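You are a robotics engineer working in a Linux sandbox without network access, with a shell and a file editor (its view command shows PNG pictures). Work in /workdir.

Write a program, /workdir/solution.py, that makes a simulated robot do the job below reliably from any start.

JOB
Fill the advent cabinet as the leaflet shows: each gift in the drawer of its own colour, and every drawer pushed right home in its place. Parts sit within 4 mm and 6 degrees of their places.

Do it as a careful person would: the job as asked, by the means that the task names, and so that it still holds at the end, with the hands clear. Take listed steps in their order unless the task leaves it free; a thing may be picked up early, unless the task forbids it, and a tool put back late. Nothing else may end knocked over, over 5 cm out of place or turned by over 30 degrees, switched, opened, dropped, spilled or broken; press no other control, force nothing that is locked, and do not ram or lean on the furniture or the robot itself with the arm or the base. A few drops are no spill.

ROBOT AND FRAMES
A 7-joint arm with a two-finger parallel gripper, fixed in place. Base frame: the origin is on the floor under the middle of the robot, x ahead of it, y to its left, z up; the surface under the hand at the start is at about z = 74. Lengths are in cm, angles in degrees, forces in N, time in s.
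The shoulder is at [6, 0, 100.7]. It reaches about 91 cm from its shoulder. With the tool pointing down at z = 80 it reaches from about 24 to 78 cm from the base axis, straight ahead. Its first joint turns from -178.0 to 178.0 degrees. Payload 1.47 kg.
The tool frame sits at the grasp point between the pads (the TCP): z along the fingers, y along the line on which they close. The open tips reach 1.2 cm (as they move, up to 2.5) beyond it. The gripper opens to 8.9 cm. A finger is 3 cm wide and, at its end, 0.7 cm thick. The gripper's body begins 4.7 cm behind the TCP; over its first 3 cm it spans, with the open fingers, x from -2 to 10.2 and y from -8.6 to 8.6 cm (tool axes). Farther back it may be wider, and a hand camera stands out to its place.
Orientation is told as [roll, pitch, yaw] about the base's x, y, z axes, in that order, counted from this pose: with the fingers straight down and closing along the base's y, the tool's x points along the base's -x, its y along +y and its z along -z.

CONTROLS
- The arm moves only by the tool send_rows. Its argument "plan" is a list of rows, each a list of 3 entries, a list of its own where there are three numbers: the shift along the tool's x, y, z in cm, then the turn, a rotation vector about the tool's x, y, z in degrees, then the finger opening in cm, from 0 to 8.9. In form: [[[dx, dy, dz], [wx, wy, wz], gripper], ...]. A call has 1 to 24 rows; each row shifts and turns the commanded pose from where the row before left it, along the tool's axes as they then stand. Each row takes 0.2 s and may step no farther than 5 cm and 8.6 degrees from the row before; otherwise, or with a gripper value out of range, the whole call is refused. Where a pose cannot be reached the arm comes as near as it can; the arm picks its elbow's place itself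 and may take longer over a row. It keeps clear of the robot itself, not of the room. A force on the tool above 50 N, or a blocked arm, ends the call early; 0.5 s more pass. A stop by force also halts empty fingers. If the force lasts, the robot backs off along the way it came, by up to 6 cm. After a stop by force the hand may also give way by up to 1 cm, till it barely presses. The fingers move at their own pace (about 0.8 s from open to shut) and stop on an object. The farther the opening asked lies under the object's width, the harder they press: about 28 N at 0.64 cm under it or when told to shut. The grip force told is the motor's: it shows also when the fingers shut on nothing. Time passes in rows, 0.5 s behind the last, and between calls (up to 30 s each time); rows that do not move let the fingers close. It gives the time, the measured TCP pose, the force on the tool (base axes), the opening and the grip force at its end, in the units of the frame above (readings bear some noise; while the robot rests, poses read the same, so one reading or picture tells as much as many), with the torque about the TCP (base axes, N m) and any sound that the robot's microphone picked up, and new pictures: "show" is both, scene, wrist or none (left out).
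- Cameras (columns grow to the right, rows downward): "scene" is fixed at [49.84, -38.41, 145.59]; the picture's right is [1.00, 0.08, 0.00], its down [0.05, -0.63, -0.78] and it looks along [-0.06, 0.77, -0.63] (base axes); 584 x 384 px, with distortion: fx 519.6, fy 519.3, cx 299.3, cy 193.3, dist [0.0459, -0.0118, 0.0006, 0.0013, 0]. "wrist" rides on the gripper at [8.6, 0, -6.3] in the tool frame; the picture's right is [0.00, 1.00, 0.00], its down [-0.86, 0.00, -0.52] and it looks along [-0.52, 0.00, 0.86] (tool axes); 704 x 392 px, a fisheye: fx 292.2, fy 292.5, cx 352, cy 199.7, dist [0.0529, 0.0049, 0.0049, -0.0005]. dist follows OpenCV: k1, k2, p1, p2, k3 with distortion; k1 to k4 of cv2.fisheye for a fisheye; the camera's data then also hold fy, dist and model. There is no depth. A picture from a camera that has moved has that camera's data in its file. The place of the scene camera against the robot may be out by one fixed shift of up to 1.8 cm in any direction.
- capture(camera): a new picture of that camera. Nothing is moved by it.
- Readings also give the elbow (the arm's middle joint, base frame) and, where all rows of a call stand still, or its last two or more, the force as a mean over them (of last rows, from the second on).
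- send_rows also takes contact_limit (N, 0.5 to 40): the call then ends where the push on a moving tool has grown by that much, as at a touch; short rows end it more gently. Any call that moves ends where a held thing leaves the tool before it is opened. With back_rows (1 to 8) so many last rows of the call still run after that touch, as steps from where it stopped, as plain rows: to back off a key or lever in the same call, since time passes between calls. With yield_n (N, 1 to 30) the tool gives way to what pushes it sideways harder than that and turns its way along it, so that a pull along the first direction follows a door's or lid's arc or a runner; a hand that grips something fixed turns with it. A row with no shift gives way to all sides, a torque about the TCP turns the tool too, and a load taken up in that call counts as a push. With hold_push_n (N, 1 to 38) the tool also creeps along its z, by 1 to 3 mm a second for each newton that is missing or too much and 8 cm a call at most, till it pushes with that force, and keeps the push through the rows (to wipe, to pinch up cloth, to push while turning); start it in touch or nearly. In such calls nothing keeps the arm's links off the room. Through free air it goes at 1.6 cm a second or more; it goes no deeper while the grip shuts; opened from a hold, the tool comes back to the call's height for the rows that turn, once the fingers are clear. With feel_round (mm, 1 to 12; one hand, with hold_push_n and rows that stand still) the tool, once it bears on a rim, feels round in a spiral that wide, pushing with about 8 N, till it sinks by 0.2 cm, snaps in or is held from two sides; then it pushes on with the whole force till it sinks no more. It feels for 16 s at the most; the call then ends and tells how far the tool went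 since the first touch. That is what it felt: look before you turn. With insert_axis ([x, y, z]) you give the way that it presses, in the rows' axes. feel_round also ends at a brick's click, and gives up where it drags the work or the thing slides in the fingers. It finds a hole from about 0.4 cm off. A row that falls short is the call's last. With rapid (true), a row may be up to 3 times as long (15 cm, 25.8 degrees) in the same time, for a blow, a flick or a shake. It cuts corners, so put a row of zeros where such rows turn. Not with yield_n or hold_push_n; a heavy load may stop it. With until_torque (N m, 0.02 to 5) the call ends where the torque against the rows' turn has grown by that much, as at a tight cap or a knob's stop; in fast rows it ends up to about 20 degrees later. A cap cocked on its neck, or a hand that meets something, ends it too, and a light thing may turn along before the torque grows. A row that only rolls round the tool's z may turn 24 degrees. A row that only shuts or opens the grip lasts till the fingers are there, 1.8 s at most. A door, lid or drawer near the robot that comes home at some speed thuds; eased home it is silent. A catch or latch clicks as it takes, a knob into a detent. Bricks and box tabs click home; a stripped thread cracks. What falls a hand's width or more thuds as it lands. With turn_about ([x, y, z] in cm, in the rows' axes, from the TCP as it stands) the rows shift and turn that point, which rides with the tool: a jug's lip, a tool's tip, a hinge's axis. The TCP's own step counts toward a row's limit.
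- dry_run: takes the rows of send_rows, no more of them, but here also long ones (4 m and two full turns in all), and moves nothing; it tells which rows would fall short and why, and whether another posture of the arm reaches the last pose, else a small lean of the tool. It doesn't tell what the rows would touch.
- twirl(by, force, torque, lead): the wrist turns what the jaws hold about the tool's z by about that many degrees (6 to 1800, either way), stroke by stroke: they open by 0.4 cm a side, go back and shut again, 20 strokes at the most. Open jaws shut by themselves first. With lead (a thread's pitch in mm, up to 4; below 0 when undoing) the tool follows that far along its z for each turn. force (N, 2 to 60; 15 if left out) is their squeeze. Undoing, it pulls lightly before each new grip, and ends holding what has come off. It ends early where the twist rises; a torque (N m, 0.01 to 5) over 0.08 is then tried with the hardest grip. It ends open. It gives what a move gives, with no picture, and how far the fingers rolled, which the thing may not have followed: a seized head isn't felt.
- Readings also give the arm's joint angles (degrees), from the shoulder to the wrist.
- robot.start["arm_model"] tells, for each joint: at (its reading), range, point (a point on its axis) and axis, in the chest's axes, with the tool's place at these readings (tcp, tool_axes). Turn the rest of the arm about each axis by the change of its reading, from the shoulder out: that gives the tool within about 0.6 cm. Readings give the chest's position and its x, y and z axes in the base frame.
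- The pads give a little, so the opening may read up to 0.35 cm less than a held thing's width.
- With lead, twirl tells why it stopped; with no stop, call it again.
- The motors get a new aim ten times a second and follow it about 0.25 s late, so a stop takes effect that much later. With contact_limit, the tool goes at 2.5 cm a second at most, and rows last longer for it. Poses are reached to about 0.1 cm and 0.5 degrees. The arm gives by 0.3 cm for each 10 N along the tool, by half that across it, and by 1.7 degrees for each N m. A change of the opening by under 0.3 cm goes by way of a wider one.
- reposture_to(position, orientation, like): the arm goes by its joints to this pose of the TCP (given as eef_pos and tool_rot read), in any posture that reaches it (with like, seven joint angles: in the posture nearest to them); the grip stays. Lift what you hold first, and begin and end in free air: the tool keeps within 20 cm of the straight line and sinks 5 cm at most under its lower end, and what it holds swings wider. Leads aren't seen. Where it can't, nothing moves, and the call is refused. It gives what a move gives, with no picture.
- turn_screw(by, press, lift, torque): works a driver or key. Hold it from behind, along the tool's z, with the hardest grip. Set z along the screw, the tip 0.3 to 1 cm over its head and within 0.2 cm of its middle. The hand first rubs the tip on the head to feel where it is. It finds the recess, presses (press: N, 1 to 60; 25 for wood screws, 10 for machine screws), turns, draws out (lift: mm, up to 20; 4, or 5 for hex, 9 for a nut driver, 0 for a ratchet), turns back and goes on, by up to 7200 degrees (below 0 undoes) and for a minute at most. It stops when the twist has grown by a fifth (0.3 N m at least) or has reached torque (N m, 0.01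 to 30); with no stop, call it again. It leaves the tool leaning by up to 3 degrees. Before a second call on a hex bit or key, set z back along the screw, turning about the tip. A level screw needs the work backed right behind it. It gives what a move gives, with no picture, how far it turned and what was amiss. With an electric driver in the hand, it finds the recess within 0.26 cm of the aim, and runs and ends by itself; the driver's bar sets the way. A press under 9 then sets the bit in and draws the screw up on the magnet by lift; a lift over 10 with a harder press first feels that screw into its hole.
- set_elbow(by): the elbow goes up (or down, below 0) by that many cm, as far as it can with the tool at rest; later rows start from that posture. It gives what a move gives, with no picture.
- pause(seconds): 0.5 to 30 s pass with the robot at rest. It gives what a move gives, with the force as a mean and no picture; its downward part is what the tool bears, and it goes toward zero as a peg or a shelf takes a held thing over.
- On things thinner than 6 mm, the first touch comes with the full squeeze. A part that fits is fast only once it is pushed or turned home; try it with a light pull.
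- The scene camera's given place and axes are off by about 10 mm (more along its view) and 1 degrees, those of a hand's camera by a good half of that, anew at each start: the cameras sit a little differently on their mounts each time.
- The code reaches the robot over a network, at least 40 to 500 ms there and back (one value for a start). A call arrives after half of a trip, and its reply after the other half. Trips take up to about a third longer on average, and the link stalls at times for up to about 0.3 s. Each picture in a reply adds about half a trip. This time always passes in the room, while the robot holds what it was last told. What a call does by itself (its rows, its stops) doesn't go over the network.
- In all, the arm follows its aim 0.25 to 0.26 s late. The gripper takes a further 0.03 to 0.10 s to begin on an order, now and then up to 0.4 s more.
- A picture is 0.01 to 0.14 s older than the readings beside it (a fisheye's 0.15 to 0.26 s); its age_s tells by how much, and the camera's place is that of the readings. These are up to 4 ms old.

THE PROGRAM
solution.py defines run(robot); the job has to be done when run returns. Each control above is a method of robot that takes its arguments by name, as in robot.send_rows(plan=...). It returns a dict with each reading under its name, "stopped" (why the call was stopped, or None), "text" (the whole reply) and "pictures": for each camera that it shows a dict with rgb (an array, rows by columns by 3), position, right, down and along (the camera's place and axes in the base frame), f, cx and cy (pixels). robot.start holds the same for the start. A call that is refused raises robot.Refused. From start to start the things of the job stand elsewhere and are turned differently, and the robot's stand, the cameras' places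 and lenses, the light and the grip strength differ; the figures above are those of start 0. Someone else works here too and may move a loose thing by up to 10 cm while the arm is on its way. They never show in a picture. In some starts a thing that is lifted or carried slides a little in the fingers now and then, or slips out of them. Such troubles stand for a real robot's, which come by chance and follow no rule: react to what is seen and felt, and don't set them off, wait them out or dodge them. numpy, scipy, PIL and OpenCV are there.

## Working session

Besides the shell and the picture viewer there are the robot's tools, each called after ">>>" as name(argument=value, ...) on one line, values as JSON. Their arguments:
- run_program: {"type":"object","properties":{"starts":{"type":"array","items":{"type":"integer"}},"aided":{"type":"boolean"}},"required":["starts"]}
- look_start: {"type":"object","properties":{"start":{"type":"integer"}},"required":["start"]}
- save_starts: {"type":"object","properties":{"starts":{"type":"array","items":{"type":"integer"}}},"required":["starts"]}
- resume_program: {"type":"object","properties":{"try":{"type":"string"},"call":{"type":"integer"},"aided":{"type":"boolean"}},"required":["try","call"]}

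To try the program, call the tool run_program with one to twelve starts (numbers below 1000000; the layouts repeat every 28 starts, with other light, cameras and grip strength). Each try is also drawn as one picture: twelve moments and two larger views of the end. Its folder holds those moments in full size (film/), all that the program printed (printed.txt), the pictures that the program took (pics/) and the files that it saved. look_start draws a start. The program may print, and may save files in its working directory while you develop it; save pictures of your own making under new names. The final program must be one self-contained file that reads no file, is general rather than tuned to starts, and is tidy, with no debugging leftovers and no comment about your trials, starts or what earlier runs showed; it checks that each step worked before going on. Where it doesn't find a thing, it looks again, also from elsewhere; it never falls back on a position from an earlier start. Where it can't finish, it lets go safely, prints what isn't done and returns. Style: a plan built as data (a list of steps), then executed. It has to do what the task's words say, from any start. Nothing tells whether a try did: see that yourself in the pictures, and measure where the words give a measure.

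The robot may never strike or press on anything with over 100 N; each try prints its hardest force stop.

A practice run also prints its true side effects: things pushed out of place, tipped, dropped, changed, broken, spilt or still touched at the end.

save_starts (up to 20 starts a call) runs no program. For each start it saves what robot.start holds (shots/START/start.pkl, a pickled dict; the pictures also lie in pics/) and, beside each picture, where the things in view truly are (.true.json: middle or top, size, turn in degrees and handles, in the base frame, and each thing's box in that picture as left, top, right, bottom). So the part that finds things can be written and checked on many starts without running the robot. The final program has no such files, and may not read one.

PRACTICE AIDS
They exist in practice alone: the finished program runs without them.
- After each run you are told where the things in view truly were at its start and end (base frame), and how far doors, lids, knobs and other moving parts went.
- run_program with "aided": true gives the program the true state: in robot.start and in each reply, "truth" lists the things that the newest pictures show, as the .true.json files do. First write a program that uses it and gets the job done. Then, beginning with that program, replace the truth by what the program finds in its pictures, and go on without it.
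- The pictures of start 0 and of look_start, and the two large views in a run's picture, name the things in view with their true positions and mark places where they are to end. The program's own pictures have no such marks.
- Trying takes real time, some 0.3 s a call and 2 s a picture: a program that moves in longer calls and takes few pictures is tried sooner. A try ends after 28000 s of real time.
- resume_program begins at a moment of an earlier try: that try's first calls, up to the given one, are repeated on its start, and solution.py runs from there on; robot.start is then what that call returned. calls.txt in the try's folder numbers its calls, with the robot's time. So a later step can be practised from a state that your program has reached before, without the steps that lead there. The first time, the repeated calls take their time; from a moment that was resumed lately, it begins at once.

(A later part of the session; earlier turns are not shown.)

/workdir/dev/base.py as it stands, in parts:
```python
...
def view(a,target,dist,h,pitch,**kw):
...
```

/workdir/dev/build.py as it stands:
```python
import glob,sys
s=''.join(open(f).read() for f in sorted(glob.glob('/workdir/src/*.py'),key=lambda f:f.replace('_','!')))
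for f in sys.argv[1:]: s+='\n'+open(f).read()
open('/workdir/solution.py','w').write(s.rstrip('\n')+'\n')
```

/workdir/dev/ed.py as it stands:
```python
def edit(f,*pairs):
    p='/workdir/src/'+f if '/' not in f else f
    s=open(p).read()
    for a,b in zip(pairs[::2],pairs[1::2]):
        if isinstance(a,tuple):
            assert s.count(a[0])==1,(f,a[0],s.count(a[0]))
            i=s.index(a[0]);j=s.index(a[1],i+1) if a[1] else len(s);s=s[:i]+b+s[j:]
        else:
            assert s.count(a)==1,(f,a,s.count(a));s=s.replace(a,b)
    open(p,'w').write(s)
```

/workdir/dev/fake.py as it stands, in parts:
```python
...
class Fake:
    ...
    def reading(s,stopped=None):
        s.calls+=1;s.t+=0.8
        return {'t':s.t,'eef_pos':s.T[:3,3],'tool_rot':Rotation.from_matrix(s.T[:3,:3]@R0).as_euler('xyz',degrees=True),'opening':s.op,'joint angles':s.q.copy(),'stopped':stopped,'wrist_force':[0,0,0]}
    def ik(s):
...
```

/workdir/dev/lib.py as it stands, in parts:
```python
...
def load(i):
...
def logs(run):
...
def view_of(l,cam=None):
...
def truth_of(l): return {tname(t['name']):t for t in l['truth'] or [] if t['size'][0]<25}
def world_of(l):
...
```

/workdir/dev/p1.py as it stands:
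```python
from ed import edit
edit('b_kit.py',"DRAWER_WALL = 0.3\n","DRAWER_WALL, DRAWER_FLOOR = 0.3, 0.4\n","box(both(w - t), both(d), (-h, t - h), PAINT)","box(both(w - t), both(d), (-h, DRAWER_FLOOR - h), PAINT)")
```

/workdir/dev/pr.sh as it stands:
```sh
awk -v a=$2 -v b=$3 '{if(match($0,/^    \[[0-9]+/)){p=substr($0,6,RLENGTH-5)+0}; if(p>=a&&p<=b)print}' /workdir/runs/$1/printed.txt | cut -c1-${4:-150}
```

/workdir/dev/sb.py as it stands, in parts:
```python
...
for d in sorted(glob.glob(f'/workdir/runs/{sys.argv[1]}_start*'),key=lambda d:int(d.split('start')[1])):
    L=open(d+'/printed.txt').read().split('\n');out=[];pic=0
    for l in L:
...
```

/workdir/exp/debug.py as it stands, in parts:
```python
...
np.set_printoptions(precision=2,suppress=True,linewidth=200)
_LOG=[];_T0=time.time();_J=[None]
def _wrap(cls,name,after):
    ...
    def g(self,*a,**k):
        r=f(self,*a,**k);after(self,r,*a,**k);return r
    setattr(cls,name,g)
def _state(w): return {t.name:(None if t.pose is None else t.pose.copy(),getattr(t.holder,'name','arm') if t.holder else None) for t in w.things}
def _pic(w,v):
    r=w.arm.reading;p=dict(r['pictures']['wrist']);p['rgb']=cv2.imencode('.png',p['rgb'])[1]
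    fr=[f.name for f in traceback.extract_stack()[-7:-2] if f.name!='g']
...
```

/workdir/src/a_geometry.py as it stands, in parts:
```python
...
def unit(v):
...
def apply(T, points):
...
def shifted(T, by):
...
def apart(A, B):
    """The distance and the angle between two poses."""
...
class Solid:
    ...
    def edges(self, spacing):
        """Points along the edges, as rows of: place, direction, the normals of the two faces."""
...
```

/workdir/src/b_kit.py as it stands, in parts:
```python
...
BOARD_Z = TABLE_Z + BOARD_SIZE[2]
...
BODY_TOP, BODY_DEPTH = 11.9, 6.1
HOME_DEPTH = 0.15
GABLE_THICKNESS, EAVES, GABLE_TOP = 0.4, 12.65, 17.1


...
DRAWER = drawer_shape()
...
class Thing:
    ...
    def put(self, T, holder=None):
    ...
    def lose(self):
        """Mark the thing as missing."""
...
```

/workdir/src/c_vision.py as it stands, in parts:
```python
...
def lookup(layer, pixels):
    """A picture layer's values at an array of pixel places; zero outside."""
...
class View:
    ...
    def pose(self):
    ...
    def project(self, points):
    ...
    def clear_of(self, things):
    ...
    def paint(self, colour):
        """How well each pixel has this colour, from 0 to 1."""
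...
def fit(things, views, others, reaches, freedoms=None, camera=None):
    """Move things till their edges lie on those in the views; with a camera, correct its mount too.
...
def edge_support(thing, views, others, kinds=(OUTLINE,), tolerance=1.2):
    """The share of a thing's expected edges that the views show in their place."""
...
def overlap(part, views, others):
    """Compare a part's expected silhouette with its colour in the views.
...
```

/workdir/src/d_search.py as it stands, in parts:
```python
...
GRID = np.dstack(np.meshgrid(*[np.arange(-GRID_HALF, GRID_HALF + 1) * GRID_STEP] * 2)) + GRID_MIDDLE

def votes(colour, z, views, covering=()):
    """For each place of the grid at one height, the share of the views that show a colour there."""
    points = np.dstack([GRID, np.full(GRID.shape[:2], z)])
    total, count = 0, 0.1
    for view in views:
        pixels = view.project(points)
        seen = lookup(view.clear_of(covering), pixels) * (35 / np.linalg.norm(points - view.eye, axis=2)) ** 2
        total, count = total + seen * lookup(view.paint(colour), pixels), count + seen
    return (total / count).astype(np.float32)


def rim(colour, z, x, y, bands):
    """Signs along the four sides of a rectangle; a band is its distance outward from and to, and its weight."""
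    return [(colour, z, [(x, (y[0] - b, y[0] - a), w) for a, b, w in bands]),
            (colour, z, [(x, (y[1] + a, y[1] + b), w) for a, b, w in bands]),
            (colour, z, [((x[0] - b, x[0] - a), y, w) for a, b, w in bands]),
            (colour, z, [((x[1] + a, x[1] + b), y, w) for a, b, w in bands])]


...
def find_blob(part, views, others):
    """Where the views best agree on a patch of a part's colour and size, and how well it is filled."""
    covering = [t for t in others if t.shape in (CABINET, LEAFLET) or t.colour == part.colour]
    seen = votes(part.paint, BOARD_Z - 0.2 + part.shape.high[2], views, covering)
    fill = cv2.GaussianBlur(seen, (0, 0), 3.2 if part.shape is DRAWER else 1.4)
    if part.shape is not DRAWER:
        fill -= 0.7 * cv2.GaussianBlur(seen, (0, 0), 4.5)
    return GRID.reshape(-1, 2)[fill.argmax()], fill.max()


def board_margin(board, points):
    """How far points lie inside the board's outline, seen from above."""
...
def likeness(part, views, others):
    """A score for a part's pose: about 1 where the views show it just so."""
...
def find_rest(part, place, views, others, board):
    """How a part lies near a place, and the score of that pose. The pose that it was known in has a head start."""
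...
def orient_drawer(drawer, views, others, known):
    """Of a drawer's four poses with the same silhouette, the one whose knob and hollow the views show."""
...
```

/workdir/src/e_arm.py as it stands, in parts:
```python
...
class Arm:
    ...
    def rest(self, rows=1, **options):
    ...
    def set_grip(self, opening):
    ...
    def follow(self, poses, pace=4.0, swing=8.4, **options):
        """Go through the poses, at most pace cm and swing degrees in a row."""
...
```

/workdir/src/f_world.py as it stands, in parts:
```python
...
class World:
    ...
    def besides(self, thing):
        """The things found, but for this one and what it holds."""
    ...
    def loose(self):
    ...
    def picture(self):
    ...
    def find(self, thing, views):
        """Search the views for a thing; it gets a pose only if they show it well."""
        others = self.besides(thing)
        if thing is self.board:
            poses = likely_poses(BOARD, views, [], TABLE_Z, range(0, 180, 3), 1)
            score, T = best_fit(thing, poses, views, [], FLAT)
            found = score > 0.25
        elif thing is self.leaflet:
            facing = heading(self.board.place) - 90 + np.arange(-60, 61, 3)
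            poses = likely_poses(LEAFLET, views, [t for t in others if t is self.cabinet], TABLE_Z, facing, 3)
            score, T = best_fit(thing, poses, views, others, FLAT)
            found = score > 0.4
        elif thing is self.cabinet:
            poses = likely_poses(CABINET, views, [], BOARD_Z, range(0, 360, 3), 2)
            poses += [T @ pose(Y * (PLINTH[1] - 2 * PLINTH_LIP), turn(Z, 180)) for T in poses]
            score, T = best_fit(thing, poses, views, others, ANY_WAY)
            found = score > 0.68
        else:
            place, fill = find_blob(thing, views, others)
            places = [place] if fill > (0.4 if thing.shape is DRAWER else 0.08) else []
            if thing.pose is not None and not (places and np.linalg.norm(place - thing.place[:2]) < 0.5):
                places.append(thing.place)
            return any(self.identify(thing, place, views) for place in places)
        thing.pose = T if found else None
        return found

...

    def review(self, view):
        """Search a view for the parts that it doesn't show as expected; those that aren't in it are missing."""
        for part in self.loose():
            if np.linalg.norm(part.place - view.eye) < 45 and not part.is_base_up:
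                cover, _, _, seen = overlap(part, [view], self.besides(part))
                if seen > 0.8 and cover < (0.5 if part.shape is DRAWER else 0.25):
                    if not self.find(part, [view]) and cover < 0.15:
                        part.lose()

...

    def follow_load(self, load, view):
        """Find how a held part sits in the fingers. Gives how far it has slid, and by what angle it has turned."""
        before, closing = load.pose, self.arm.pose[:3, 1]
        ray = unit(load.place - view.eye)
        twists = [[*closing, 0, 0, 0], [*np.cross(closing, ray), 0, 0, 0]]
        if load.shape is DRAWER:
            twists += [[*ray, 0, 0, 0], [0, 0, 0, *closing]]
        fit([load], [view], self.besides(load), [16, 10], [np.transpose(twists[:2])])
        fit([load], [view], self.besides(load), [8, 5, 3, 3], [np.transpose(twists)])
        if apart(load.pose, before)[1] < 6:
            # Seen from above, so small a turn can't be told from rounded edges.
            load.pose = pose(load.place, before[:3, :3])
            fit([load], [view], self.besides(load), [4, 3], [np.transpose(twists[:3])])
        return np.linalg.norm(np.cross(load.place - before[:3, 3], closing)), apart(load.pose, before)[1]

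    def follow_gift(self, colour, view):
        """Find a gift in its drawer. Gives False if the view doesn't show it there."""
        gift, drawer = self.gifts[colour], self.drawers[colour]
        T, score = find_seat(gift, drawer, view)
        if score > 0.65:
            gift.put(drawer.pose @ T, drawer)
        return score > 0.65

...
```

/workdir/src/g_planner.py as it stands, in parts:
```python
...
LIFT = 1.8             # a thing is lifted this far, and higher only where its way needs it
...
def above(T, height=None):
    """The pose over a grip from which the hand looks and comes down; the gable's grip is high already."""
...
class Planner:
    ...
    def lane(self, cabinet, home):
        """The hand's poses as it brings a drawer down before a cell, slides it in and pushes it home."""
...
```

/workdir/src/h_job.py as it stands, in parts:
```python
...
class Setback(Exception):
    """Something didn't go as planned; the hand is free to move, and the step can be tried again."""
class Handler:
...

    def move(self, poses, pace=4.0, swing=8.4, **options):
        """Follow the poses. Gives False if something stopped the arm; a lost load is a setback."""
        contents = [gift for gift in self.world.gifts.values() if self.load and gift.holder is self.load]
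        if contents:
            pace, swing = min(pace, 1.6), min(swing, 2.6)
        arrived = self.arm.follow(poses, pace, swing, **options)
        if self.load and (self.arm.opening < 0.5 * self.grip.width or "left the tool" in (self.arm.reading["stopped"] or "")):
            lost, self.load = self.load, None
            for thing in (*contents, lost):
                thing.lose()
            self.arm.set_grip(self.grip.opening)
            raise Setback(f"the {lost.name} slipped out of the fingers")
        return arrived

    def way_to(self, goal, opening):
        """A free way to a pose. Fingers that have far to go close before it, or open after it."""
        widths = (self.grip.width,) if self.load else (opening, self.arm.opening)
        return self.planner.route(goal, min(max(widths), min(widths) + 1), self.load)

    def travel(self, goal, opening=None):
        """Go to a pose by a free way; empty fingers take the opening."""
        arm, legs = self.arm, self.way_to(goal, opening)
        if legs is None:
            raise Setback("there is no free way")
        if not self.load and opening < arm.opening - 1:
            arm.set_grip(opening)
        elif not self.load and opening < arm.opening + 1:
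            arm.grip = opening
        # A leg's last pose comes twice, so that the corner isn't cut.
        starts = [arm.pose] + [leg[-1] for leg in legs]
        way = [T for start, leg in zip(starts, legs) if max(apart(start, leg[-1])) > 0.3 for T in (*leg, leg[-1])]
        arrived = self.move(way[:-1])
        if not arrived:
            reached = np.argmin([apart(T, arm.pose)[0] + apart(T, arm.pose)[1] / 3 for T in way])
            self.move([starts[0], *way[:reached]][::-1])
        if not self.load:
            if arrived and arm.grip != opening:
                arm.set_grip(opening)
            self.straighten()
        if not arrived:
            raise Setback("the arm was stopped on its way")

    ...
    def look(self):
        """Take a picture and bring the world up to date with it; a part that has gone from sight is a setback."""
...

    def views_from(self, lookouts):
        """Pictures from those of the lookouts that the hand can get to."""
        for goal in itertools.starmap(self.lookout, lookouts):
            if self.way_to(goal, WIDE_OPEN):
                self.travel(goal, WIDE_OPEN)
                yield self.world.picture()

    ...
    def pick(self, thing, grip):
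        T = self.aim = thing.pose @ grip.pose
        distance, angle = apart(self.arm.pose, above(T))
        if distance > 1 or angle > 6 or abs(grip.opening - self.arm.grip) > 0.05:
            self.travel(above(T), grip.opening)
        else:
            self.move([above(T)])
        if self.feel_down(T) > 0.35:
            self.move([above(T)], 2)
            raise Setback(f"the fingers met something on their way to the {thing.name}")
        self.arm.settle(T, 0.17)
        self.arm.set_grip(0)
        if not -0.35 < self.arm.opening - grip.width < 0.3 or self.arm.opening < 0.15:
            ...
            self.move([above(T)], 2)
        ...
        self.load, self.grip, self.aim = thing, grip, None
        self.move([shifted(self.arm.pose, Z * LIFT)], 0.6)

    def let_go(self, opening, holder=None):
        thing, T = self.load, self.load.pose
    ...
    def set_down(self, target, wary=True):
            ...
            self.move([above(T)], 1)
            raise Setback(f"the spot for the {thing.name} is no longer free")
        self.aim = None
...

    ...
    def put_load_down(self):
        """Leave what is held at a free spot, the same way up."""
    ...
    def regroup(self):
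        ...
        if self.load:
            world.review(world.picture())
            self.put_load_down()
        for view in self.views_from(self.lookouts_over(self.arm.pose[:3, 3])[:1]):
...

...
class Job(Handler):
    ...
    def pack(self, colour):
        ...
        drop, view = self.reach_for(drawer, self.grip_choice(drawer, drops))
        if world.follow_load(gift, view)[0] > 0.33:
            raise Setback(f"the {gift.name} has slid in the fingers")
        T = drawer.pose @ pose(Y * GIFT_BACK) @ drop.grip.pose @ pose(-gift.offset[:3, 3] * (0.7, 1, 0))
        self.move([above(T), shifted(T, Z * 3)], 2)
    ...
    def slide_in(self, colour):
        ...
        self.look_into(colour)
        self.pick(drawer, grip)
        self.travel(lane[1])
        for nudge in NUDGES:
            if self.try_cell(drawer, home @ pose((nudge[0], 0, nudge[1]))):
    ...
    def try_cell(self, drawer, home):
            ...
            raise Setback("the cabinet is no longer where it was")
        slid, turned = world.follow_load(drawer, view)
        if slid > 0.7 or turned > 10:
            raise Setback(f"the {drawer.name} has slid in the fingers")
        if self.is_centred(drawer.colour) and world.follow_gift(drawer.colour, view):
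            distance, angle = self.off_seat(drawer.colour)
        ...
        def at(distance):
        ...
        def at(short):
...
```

```bash
cd /workdir/dev; python - <<'E'
from ed import edit
edit('f_world.py',("    def follow_load(self, load, view):","    def follow_gift("),'''    def follow_load(self, load, view):
        """Find how a held part sits in the fingers. Gives how far it has slid, and by what angle it has turned."""
        before, closing, others = load.pose, self.arm.pose[:3, 1], self.besides(load)
        ray = unit(load.place - view.eye)
        twists = [[*closing, 0, 0, 0], [*np.cross(closing, ray), 0, 0, 0]]
        if load.shape is DRAWER:
            twists += [[*ray, 0, 0, 0], [0, 0, 0, *closing]]

        def fitted(sunk):
            part = load.at(shifted(before, -Z * sunk))
            fit([part], [view], others, [16, 10], [np.transpose(twists[:2])])
            fit([part], [view], others, [8, 5, 3, 3], [np.transpose(twists)])
            if apart(part.pose, before)[1] < 6:
                # Seen from above, so small a turn can't be told from rounded edges.
                part.pose = pose(part.place, before[:3, :3])
                fit([part], [view], others, [4, 3], [np.transpose(twists[:3])])
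            return likeness(part, [view], others) + 0.03 * (sunk == 0), part.pose

        load.pose = max(map(fitted, (0, 1, 2) if load.shape is DRAWER else (0,)), key=lambda o: o[0])[1]
        return np.linalg.norm(np.cross(load.place - before[:3, 3], closing)), apart(load.pose, before)[1]

''')
E
cat > t17.py <<'E'
from lib import *
for run in sys.argv[1:]:
    L=logs(run)
    for k,l in enumerate(L):
        name=next((n for n,(T,h) in l['state'].items() if h=='arm'),None)
        if name and 'drawer' in name and name in truth_of(l):
            t=truth_of(l).get(name)
            w=world_of(l);w.arm=type('A',(),dict(pose=l['tool']))();d=w.N[name];b=d.pose.copy();v=view_of(l)
            r=w.follow_load(d,v);c=np.array(t['centre'])
            def err(T): return T[:3,:3].T@(apply(T,(0,-.9,0))-c)
            if np.abs(err(b)).max()>.3 or np.abs(err(d.pose)).max()>.3 or r[0]>.3 or r[1]>1: print(run,k,name[:6],'true tilt',t['tilt'],'r %.2f %.1f'%r,'prior err',err(b),'post',err(d.pose))
            else: print('.',end='')
E
timeout 550 python t17.py $(cd ../runs; ls -d 017_* 018_*) | cut -c1-200
```

```text
..................018_start13 69 blue d true tilt 2 r 1.45 0.0 prior err [ 0.02 -0.04  1.55] post [ 0.14 -0.08  0.1 ]
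............018_start17 43 green  true tilt 3 r 0.95 0.0 prior err [ 0.02 -0.05  1.05] post [ 0.05 -0.06  0.1 ]
..018_start18 33 yellow true tilt 0 r 1.81 0.0 prior err [-0.05  0.    1.83] post [ 0.06 -0.03  0.01]
018_start18 34 yellow true tilt 1 r 1.65 0.0 prior err [-0.24 -0.02  1.6 ] post [ 0.11  0.06 -0.05]
018_start18 35 yellow true tilt 3 r 1.68 7.7 prior err [-0.21  0.11  1.46] post [ 0.07 -0.02 -0.1 ]
018_start18 36 yellow true tilt 3 r 1.24 0.0 prior err [-0.15 -0.26  1.12] post [ 0.09 -0.05 -0.1 ]
018_start18 37 yellow true tilt 3 r 0.40 0.0 prior err [ 0.01 -0.12  0.29] post [ 0.09 -0.05 -0.1 ]
........018_start20 15 red dr true tilt 0 r 1.83 0.0 prior err [-0.06  0.23  1.76] post [-0.   -0.02 -0.05]
018_start20 16 red dr true tilt 0 r 1.03 0.0 prior err [-0.19 -0.17  0.97] post [-0.01 -0.02 -0.05]
......................
```

```bash
cd /workdir/dev; cat > t19.py <<'E'
"""scores of true finds and of phantoms (true part masked out), single lookout views"""
from lib import *
out=[]
for run in sys.argv[2:]:
    L=logs(run);S=next(i for i,l in enumerate(L) if 'survey' not in l['tag'])
    w=world_of(L[S]);V=[view_of(l,w.camera) for l in L[:S] if 'views_from' in l['tag']]
    for part in w.loose():
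        T=part.pose;ghost=part.at(T);ghost.name='ghost';part.put(None)
        for vs in [[v] for v in V]+[V]:
            for masked in (0,1):
                others=w.besides(part)+[ghost]*masked
                place,fill=find_blob(part,vs,others)
                if fill<(0.4 if part.shape is DRAWER else 0.08): continue
                true=np.linalg.norm(place-T[:2,3])<3
                if true and (masked or len(vs)==1 and np.random.rand()>.25): continue
                if not true and not masked: continue
                g=part.at(pose((*place,BOARD_Z+1)))
                some=sorted(vs,key=lambda v:np.linalg.norm(v.eye-g.place)/(overlap(g,[v],others).seen+1e-3))[:4]
                sc,P=find_rest(part,place,some,others,w.board);p=part.at(P);ov=overlap(p,some,others)
                out.append(dict(run=run,name=part.name,n=len(vs),true=true,fill=fill,score=sc,cover=ov.cover,seen=ov.seen,sup=edge_support(p,some,others),dist=np.linalg.norm(some[0].eye-p.place),margin=board_margin(w.board,p.place),r=np.linalg.norm(p.place[:2]-(6,0)),tilt=p.tilt,place=p.place,err=np.linalg.norm(p.place-T[:3,3]),view=V.index(some[0])))
        part.put(T)
    pickle.dump(out,open(sys.argv[1],'wb'))
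E
export OMP_NUM_THREADS=1
(timeout 570 python t19.py /tmp/ph1.pkl 018_start{21,13,15,17,19,23} 017_start{3,10} &
timeout 570 python t19.py /tmp/ph2.pkl 018_start{22,14,16,18,20,24} 017_start{6,12}; wait) 2>&1 | tail -5
python - <<'E'
import pickle,numpy as np
O=pickle.load(open('/tmp/ph1.pkl','rb'))+pickle.load(open('/tmp/ph2.pkl','rb'))
print(len(O),{o['run'] for o in O})
f=lambda o:'%s %-13s n%d v%d fill %.2f sc %.2f cov %.2f sup %.2f seen %.1f dist %.0f marg %.0f r %.0f tilt %.0f err %.1f'%(o['run'][9:],o['name'],o['n'],o['view'],o['fill'],o['score'],o['cover'],o['sup'],o['seen'],o['dist'],o['margin'],o['r'],o['tilt'],o['err'])
print('phantoms');[print(f(o)) for o in sorted([o for o in O if not o['true'] and o['seen']>.5],key=lambda o:-o['score'])[:25]]
print('true, all views');[print(f(o)) for o in sorted([o for o in O if o['true'] and o['n']>1],key=lambda o:o['score'])[:8]]
T=[o for o in O if o['true'] and o['n']>1];print('margin',sorted(round(o['margin']) for o in T)[:8],'r',sorted(round(o['r']) for o in T)[::len(T)-1],'dist',sorted(round(o['dist']) for o in T)[-8:])
print('true single',np.percentile([o['score'] for o in O if o['true'] and o['n']==1 and o['seen']>.5 and o['dist']<55],[1,5,10,25,50]))
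E
```

```text
725 {'018_start16', '018_start14', '018_start23', '018_start20', '018_start13', '018_start18', '018_start17', '018_start21', '018_start19', '017_start6', '018_start24', '017_start3', '018_start22', '018_start15'}
phantoms
6 teal gift     n1 v1 fill 0.12 sc 0.58 cov 0.72 sup 0.25 seen 0.6 dist 40 marg 2 r 63 tilt 0 err 23.9
19 pink gift     n1 v5 fill 0.49 sc 0.57 cov 0.74 sup 0.41 seen 0.5 dist 47 marg 10 r 50 tilt 90 err 23.7
13 teal gift     n1 v1 fill 0.53 sc 0.46 cov 0.53 sup 0.27 seen 1.0 dist 46 marg -9 r 58 tilt 0 err 56.1
18 pink gift     n1 v4 fill 0.16 sc 0.45 cov 0.25 sup 0.39 seen 1.0 dist 68 marg -8 r 74 tilt 180 err 6.0
13 red gift      n1 v1 fill 0.46 sc 0.44 cov 0.53 sup 0.23 seen 1.0 dist 44 marg -14 r 51 tilt 90 err 11.2
18 pink gift     n1 v5 fill 0.19 sc 0.44 cov 0.31 sup 0.36 seen 1.0 dist 76 marg -8 r 75 tilt 180 err 6.3
19 pink gift     n1 v4 fill 0.45 sc 0.43 cov 0.58 sup 0.21 seen 0.7 dist 49 marg 11 r 50 tilt 90 err 23.6
15 red gift      n1 v5 fill 0.41 sc 0.42 cov 0.50 sup 0.26 seen 0.5 dist 39 marg -1 r 42 tilt 103 err 30.1
24 pink gift     n1 v4 fill 0.24 sc 0.40 cov 0.52 sup 0.14 seen 0.6 dist 46 marg 11 r 55 tilt 90 err 40.6
3 red gift      n1 v3 fill 0.36 sc 0.40 cov 0.43 sup 0.41 seen 0.6 dist 58 marg 4 r 41 tilt 90 err 23.0
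17 pink gift     n1 v5 fill 0.31 sc 0.38 cov 0.49 sup 0.11 seen 0.5 dist 47 marg 9 r 60 tilt 90 err 21.5
13 pink gift     n1 v0 fill 0.16 sc 0.37 cov 0.29 sup 0.06 seen 0.6 dist 52 marg 3 r 78 tilt 180 err 20.0
18 red gift      n1 v0 fill 0.33 sc 0.37 cov 0.45 sup 0.15 seen 0.7 dist 39 marg 2 r 36 tilt 90 err 45.7
13 orange gift   n1 v5 fill 0.16 sc 0.37 cov 0.35 sup 0.43 seen 0.6 dist 53 marg -3 r 56 tilt 0 err 28.9
13 yellow gift   n1 v2 fill 0.08 sc 0.35 cov 0.16 sup 0.17 seen 0.6 dist 74 marg 2 r 76 tilt 180 err 31.4
24 red gift      n1 v4 fill 0.26 sc 0.34 cov 0.34 sup 0.27 seen 0.8 dist 50 marg 6 r 44 tilt 90 err 30.9
14 pink gift     n1 v5 fill 0.32 sc 0.32 cov 0.33 sup 0.15 seen 0.5 dist 46 marg 8 r 54 tilt 0 err 25.0
18 pink gift     n1 v3 fill 0.11 sc 0.31 cov 0.22 sup 0.19 seen 0.9 dist 46 marg -7 r 74 tilt 180 err 6.2
13 orange gift   n1 v3 fill 0.17 sc 0.31 cov 0.27 sup 0.41 seen 0.6 dist 45 marg -2 r 56 tilt 0 err 28.5
23 pink gift     n1 v3 fill 0.14 sc 0.30 cov 0.10 sup 0.18 seen 1.0 dist 50 marg 1 r 47 tilt 180 err 17.5
13 orange gift   n1 v6 fill 0.16 sc 0.29 cov 0.32 sup 0.19 seen 0.6 dist 39 marg -2 r 56 tilt 0 err 28.4
23 orange gift   n1 v5 fill 0.23 sc 0.29 cov 0.20 sup 0.29 seen 0.6 dist 71 marg 14 r 67 tilt 0 err 8.4
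19 red gift      n1 v5 fill 0.31 sc 0.28 cov 0.38 sup 0.12 seen 0.6 dist 42 marg -1 r 32 tilt 90 err 29.4
14 pink gift     n1 v4 fill 0.23 sc 0.28 cov 0.35 sup 0.20 seen 0.6 dist 46 marg 10 r 55 tilt 90 err 24.5
22 orange gift   n1 v4 fill 0.31 sc 0.28 cov 0.23 sup 0.29 seen 1.0 dist 57 marg -38 r 100 tilt 0 err 74.0
true, all views
13 orange gift   n7 v5 fill 0.27 sc 0.55 cov 0.46 sup 0.71 seen 4.0 dist 39 marg 14 r 56 tilt 0 err 0.0
18 blue gift     n7 v1 fill 0.35 sc 0.60 cov 0.56 sup 0.53 seen 2.0 dist 43 marg -3 r 33 tilt 0 err 0.1
22 blue gift     n7 v1 fill 0.29 sc 0.61 cov 0.62 sup 0.66 seen 2.7 dist 39 marg -2 r 54 tilt 0 err 0.0
23 blue gift     n7 v6 fill 0.28 sc 0.66 cov 0.59 sup 0.62 seen 3.9 dist 42 marg -2 r 47 tilt 0 err 0.0
24 teal gift     n7 v1 fill 0.68 sc 0.66 cov 0.71 sup 0.74 seen 3.8 dist 39 marg 3 r 53 tilt 0 err 0.0
15 orange gift   n7 v6 fill 0.32 sc 0.66 cov 0.66 sup 0.64 seen 4.0 dist 39 marg 11 r 54 tilt 0 err 0.0
20 orange gift   n7 v3 fill 0.37 sc 0.66 cov 0.64 sup 0.76 seen 4.0 dist 41 marg 2 r 66 tilt 0 err 0.0
6 blue gift     n7 v6 fill 0.36 sc 0.67 cov 0.62 sup 0.63 seen 4.0 dist 37 marg 13 r 43 tilt 0 err 0.0
margin [-12, -11, -9, -9, -9, -9, -8, -8] r [28, 84] dist [43, 43, 43, 43, 43, 44, 46, 48]
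true single [0.5960755  0.66128613 0.69071321 0.74354716 0.81265412]
```

```bash
cd /workdir/dev; python - <<'E'
from ed import edit
edit('d_search.py',("def votes(","def rim("),'''def votes(colour, z, views, covering, within=np.inf):
    """For each place of the grid at one height, the share of the views within a distance that show a colour there."""
    points = np.dstack([GRID, np.full(GRID.shape[:2], z)])
    total, count = 0, 0.1
    for view in views:
        pixels, distance = view.project(points), np.linalg.norm(points - view.eye, axis=2)
        seen = lookup(view.clear_of(covering), pixels) * (35 / distance) ** 2 * (distance < within)
        total, count = total + seen * lookup(view.paint(colour), pixels), count + seen
    return (total / count).astype(np.float32)


''',"part.shape.high[2], views, covering)","part.shape.high[2], views, covering, 56)")
edit('f_world.py',('''        else:
            place, fill = find_blob''','''    def review('''),'''        else:
            return self.find_part(thing, views)
        thing.pose = T if found else None
        return found

    def find_part(self, part, views):
        """Work out how a loose part lies: where its colour shows best or, on less evidence, where it was."""
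        others, options = self.besides(part), []
        blob, fill = find_blob(part, views, others)
        places = [blob] if fill > (0.4 if part.shape is DRAWER else 0.08) else []
        if part.pose is not None and not (places and np.linalg.norm(blob - part.place[:2]) < 0.5):
            places.append(part.place)
        for place in places:
            guess = part.at(pose((*place[:2], BOARD_Z + 1)))
            best = sorted(views, key=lambda v: np.linalg.norm(v.eye - guess.place) / (overlap(guess, [v], others).seen + 1e-3))[:4]
            score, T = find_rest(part, place, best, others, self.board)
            is_new = part.pose is None or np.linalg.norm(T[:3, 3] - part.place) > 2.5
            if score > 0.4 + 0.1 * is_new and overlap(part.at(T), best, others).seen > 0.5 + 0.25 * is_new:
                options.append((score - 0.1 * is_new, T, best))
        if options:
            _, T, best = max(options, key=lambda o: o[0])
            part.put(orient_drawer(part.at(T), best, others, part.pose) if part.shape is DRAWER else T)
        return bool(options)

''')
E
cat t13.py; cat t16.py
```

```text
from t11 import *
# survey accuracy over the 12 recorded layouts
tot=0
for i in eval(sys.argv[1]):
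    cam,V,truth,tags=load(i);t0=time.process_time()
    V=V[:7];w=World(None);w.camera=cam;P=Planner(None,w)
    w.find(w.board,V);w.calibrate([w.board],V,[10,7,4,3])
    for t in w.missing(): w.find(t,V)
    level=[d for d in w.drawers.values() if d.pose is not None and P.is_flat(d)]
    w.calibrate([w.board,*level],V,[4,3,3])
    T={tname(t['name']):t for t in (truth.values() if isinstance(truth,dict) else truth)};out=[]
    for p in w.parts:
        t=T.get(p.name)
        if t is None: continue
        if p.pose is None: out.append(p.name+' MISSING');continue
        e=apply(p.pose,-Y*.9*(p.shape is DRAWER))-t['centre'];tt=t.get('tilt') or 0
        if tt>1 or p.tilt>1 or np.linalg.norm(e)>.45: out.append('%s %d/%d %s'%(p.name,round(p.tilt),tt,e.round(1)))
    print(i,'%.0fs'%(time.process_time()-t0),'; '.join(out),flush=True)
from lib import *
run,name,idx=sys.argv[1],sys.argv[2],eval(sys.argv[3]);r=int(sys.argv[4]) if len(sys.argv)>4 else 26
L=logs(run);ims=[]
for ks in idx:
    ks=ks if isinstance(ks,(list,range)) else [ks]
    w=world_of(L[ks[0]]);V=[view_of(L[k]) for k in ks];g=w.N[name];t=next((truth_of(L[k]).get(name) for k in ks if name in truth_of(L[k])),None)
    if t is None: continue
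    o=w.besides(g);pl,fill=find_blob(g,V,o);c=np.array(t['centre']);sc,T=find_rest(g,c,V[:4],o,w.board)
    print(ks,'blob',pl-c[:2],'%.2f'%fill,'at truth: %.2f'%sc,T[:3,3]-c,round(g.at(T).tilt),t['tilt'],np.array(overlap(g.at(T),V[:4],o)),'find',w.find(g,V))
    a=overlay(V[0],[g.at(T)],c,r,80//r);u=V[0].project(c);p=cv2.warpAffine(V[0].paint(g.paint)*255,np.array([[1.,0,-int(u[0]-r)],[0,1,-int(u[1]-r)]]),(2*r,2*r))
    ims.append(np.vstack([overlay(V[0],[],c,r,80//r),a,cv2.resize(np.dstack([p]*3).astype(np.uint8),a.shape[:2])]))
cv2.imwrite('/tmp/v.png',np.hstack(ims))
```

```bash
cd /workdir/dev; python - <<'E'
from ed import edit
edit('h_job.py',
('''    def move(self, poses''','''    def way_to('''),'''    def move(self, poses, pace=4.0, swing=8.4, **options):
        """Follow the poses. Gives False if something stopped the arm; a lost load is a setback."""
        world = self.world
        contents = [gift for gift in world.gifts.values() if self.load and gift.holder is self.load]
        if contents:
            pace, swing = min(pace, 1.6), min(swing, 2.6)
        arrived = self.arm.follow(poses, pace, swing, **options)
        if self.load and (self.arm.opening < 0.5 * self.grip.width or "left the tool" in (self.arm.reading["stopped"] or "")):
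            lost, self.load = self.load, None
            for thing in (*contents, lost):
                thing.lose()
            # A gift that may have ended in its drawer is looked for there before the whole table is searched.
            self.given_up.update(contents, [lost] if lost in world.gifts.values() and self.is_over_drawer(lost) else [])
            self.arm.set_grip(self.grip.opening)
            raise Setback(f"the {lost.name} slipped out of the fingers")
        return arrived

    def is_over_drawer(self, gift):
        drawer = self.world.drawers[gift.colour]
        return drawer.pose is not None and np.linalg.norm(drawer.place - gift.lost_at) < 15

    def check_weight(self):
        """Let the cabinet go where it has slid down in the fingers and stands again."""
        cabinet = self.world.cabinet
        if self.load is cabinet:
            self.arm.rest(4)
            if -self.arm.reading["wrist_force"][2] < CABINET_WEIGHT / 2:
                self.let_go(self.grip.opening)
                self.move([above(self.arm.pose)], 2)
                cabinet.lose()
                raise Setback("the cabinet has slid down in the fingers")

    def check_load(self, view, limit):
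        slid, turned = self.world.follow_load(self.load, view)
        if slid > limit or turned > 10:
            raise Setback(f"the {self.load.name} has slid in the fingers")

''',
'''        arrived = self.move(way[:-1])
''','''        arrived = self.move(way[:-1], **({"contact_limit": 4} if self.load is self.world.cabinet else {}))
        self.check_weight()
''',
'''        self.move([shifted(self.arm.pose, Z * LIFT)], 0.6)
''','''        self.move([shifted(self.arm.pose, Z * LIFT)], 0.6)
        self.check_weight()
''',
'''f"the spot for the {thing.name} is no longer free"''','''f"the {thing.name} touched down too early"''',
'''            world.review(world.picture())
            self.put_load_down()''','''            view = world.picture()
            world.review(view)
            if self.load.shape is DRAWER:
                world.follow_load(self.load, view)
            self.put_load_down()''',
'''        if world.follow_load(gift, view)[0] > 0.33:
            raise Setback(f"the {gift.name} has slid in the fingers")
''','''        self.check_load(view, 0.33)
''',
'''        self.pick(drawer, grip)
        self.travel(lane[1])''','''        self.pick(drawer, grip)
        self.check_load(self.look(), 0.7)
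        self.travel(lane[1])''',
'''        slid, turned = world.follow_load(drawer, view)
        if slid > 0.7 or turned > 10:
            raise Setback(f"the {drawer.name} has slid in the fingers")
''','''        self.check_load(view, 0.7)
''')
edit('b_kit.py','HOME_DEPTH = 0.15\n','HOME_DEPTH = 0.15\nCABINET_WEIGHT = 6.0   # N\n')
edit('/workdir/dev/fake.py',"'wrist_force':[0,0,0]}","'wrist_force':[0,0,-6 if s.job and s.job.load is s.job.world.cabinet else 0]}")
E
export OMP_NUM_THREADS=1
(timeout 570 python fake.py '[13,16,17,18,19]' 2>&1 | cut -c1-400 & timeout 570 python fake.py '[23,24,21,22,20]' 2>&1 | cut -c1-400; wait)
```

```text
23 The cabinet is filled. | t 940 calls 445 pics 84 rep 1 cpu 77 short 0 [] extra 10 {}
24 The cabinet is filled. | t 983 calls 461 pics 83 rep 1 cpu 75 short 0 [] extra 12 {}
21 The cabinet is filled. | t 896 calls 436 pics 82 rep 1 cpu 78 short 0 [] extra 10 {}
22 The cabinet is filled. | t 887 calls 427 pics 80 rep 1 cpu 44 short 0 [] extra 9 {}
20 The cabinet is filled. | t 882 calls 419 pics 77 rep 1 cpu 52 short 0 [] extra 9 {}
13 The cabinet is filled. | t 963 calls 454 pics 80 rep 1 cpu 67 short 0 [] extra 12 {}
16 The cabinet is filled. | t 1024 calls 483 pics 83 rep 1 cpu 68 short 0 [] extra 15 {}
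17 The cabinet is filled. | t 921 calls 441 pics 81 rep 1 cpu 93 short 0 [] extra 10 {}
18 The cabinet is filled. | t 916 calls 426 pics 81 rep 1 cpu 66 short 0 [] extra 8 {}
19 The cabinet is filled. | t 891 calls 428 pics 81 rep 1 cpu 47 short 0 [] extra 9 {}
```

```bash
cd /workdir; python - <<'E'
import sys;sys.path.insert(0,'dev')
from ed import edit
edit('/workdir/exp/debug.py',"        r=f(self,*a,**k);after(self,r,*a,**k);return r\n","""        r=f(self,*a,**k)
        try: after(self,r,*a,**k)
        except Exception as e: print('    DEBUG ERROR',name,repr(e))
        return r
""",
"_LOG=[];","""def print(*a):
    with open('out.txt','a') as f: builtins.print(*a,file=f)
    if str(a[0]).startswith(('Not done','The cabinet')): builtins.print(str(a[0])[:150])
_LOG=[];""")
edit('/workdir/dev/sb.py',"'/printed.txt'","('/out.txt' if glob.glob(d+'/out.txt') else '/printed.txt')")
E
sed -i 's/printed.txt/out.txt/' dev/pr.sh; python dev/build.py exp/debug.py; python -c "import solution"; rm -f out.txt
```

```text
(no output)
```

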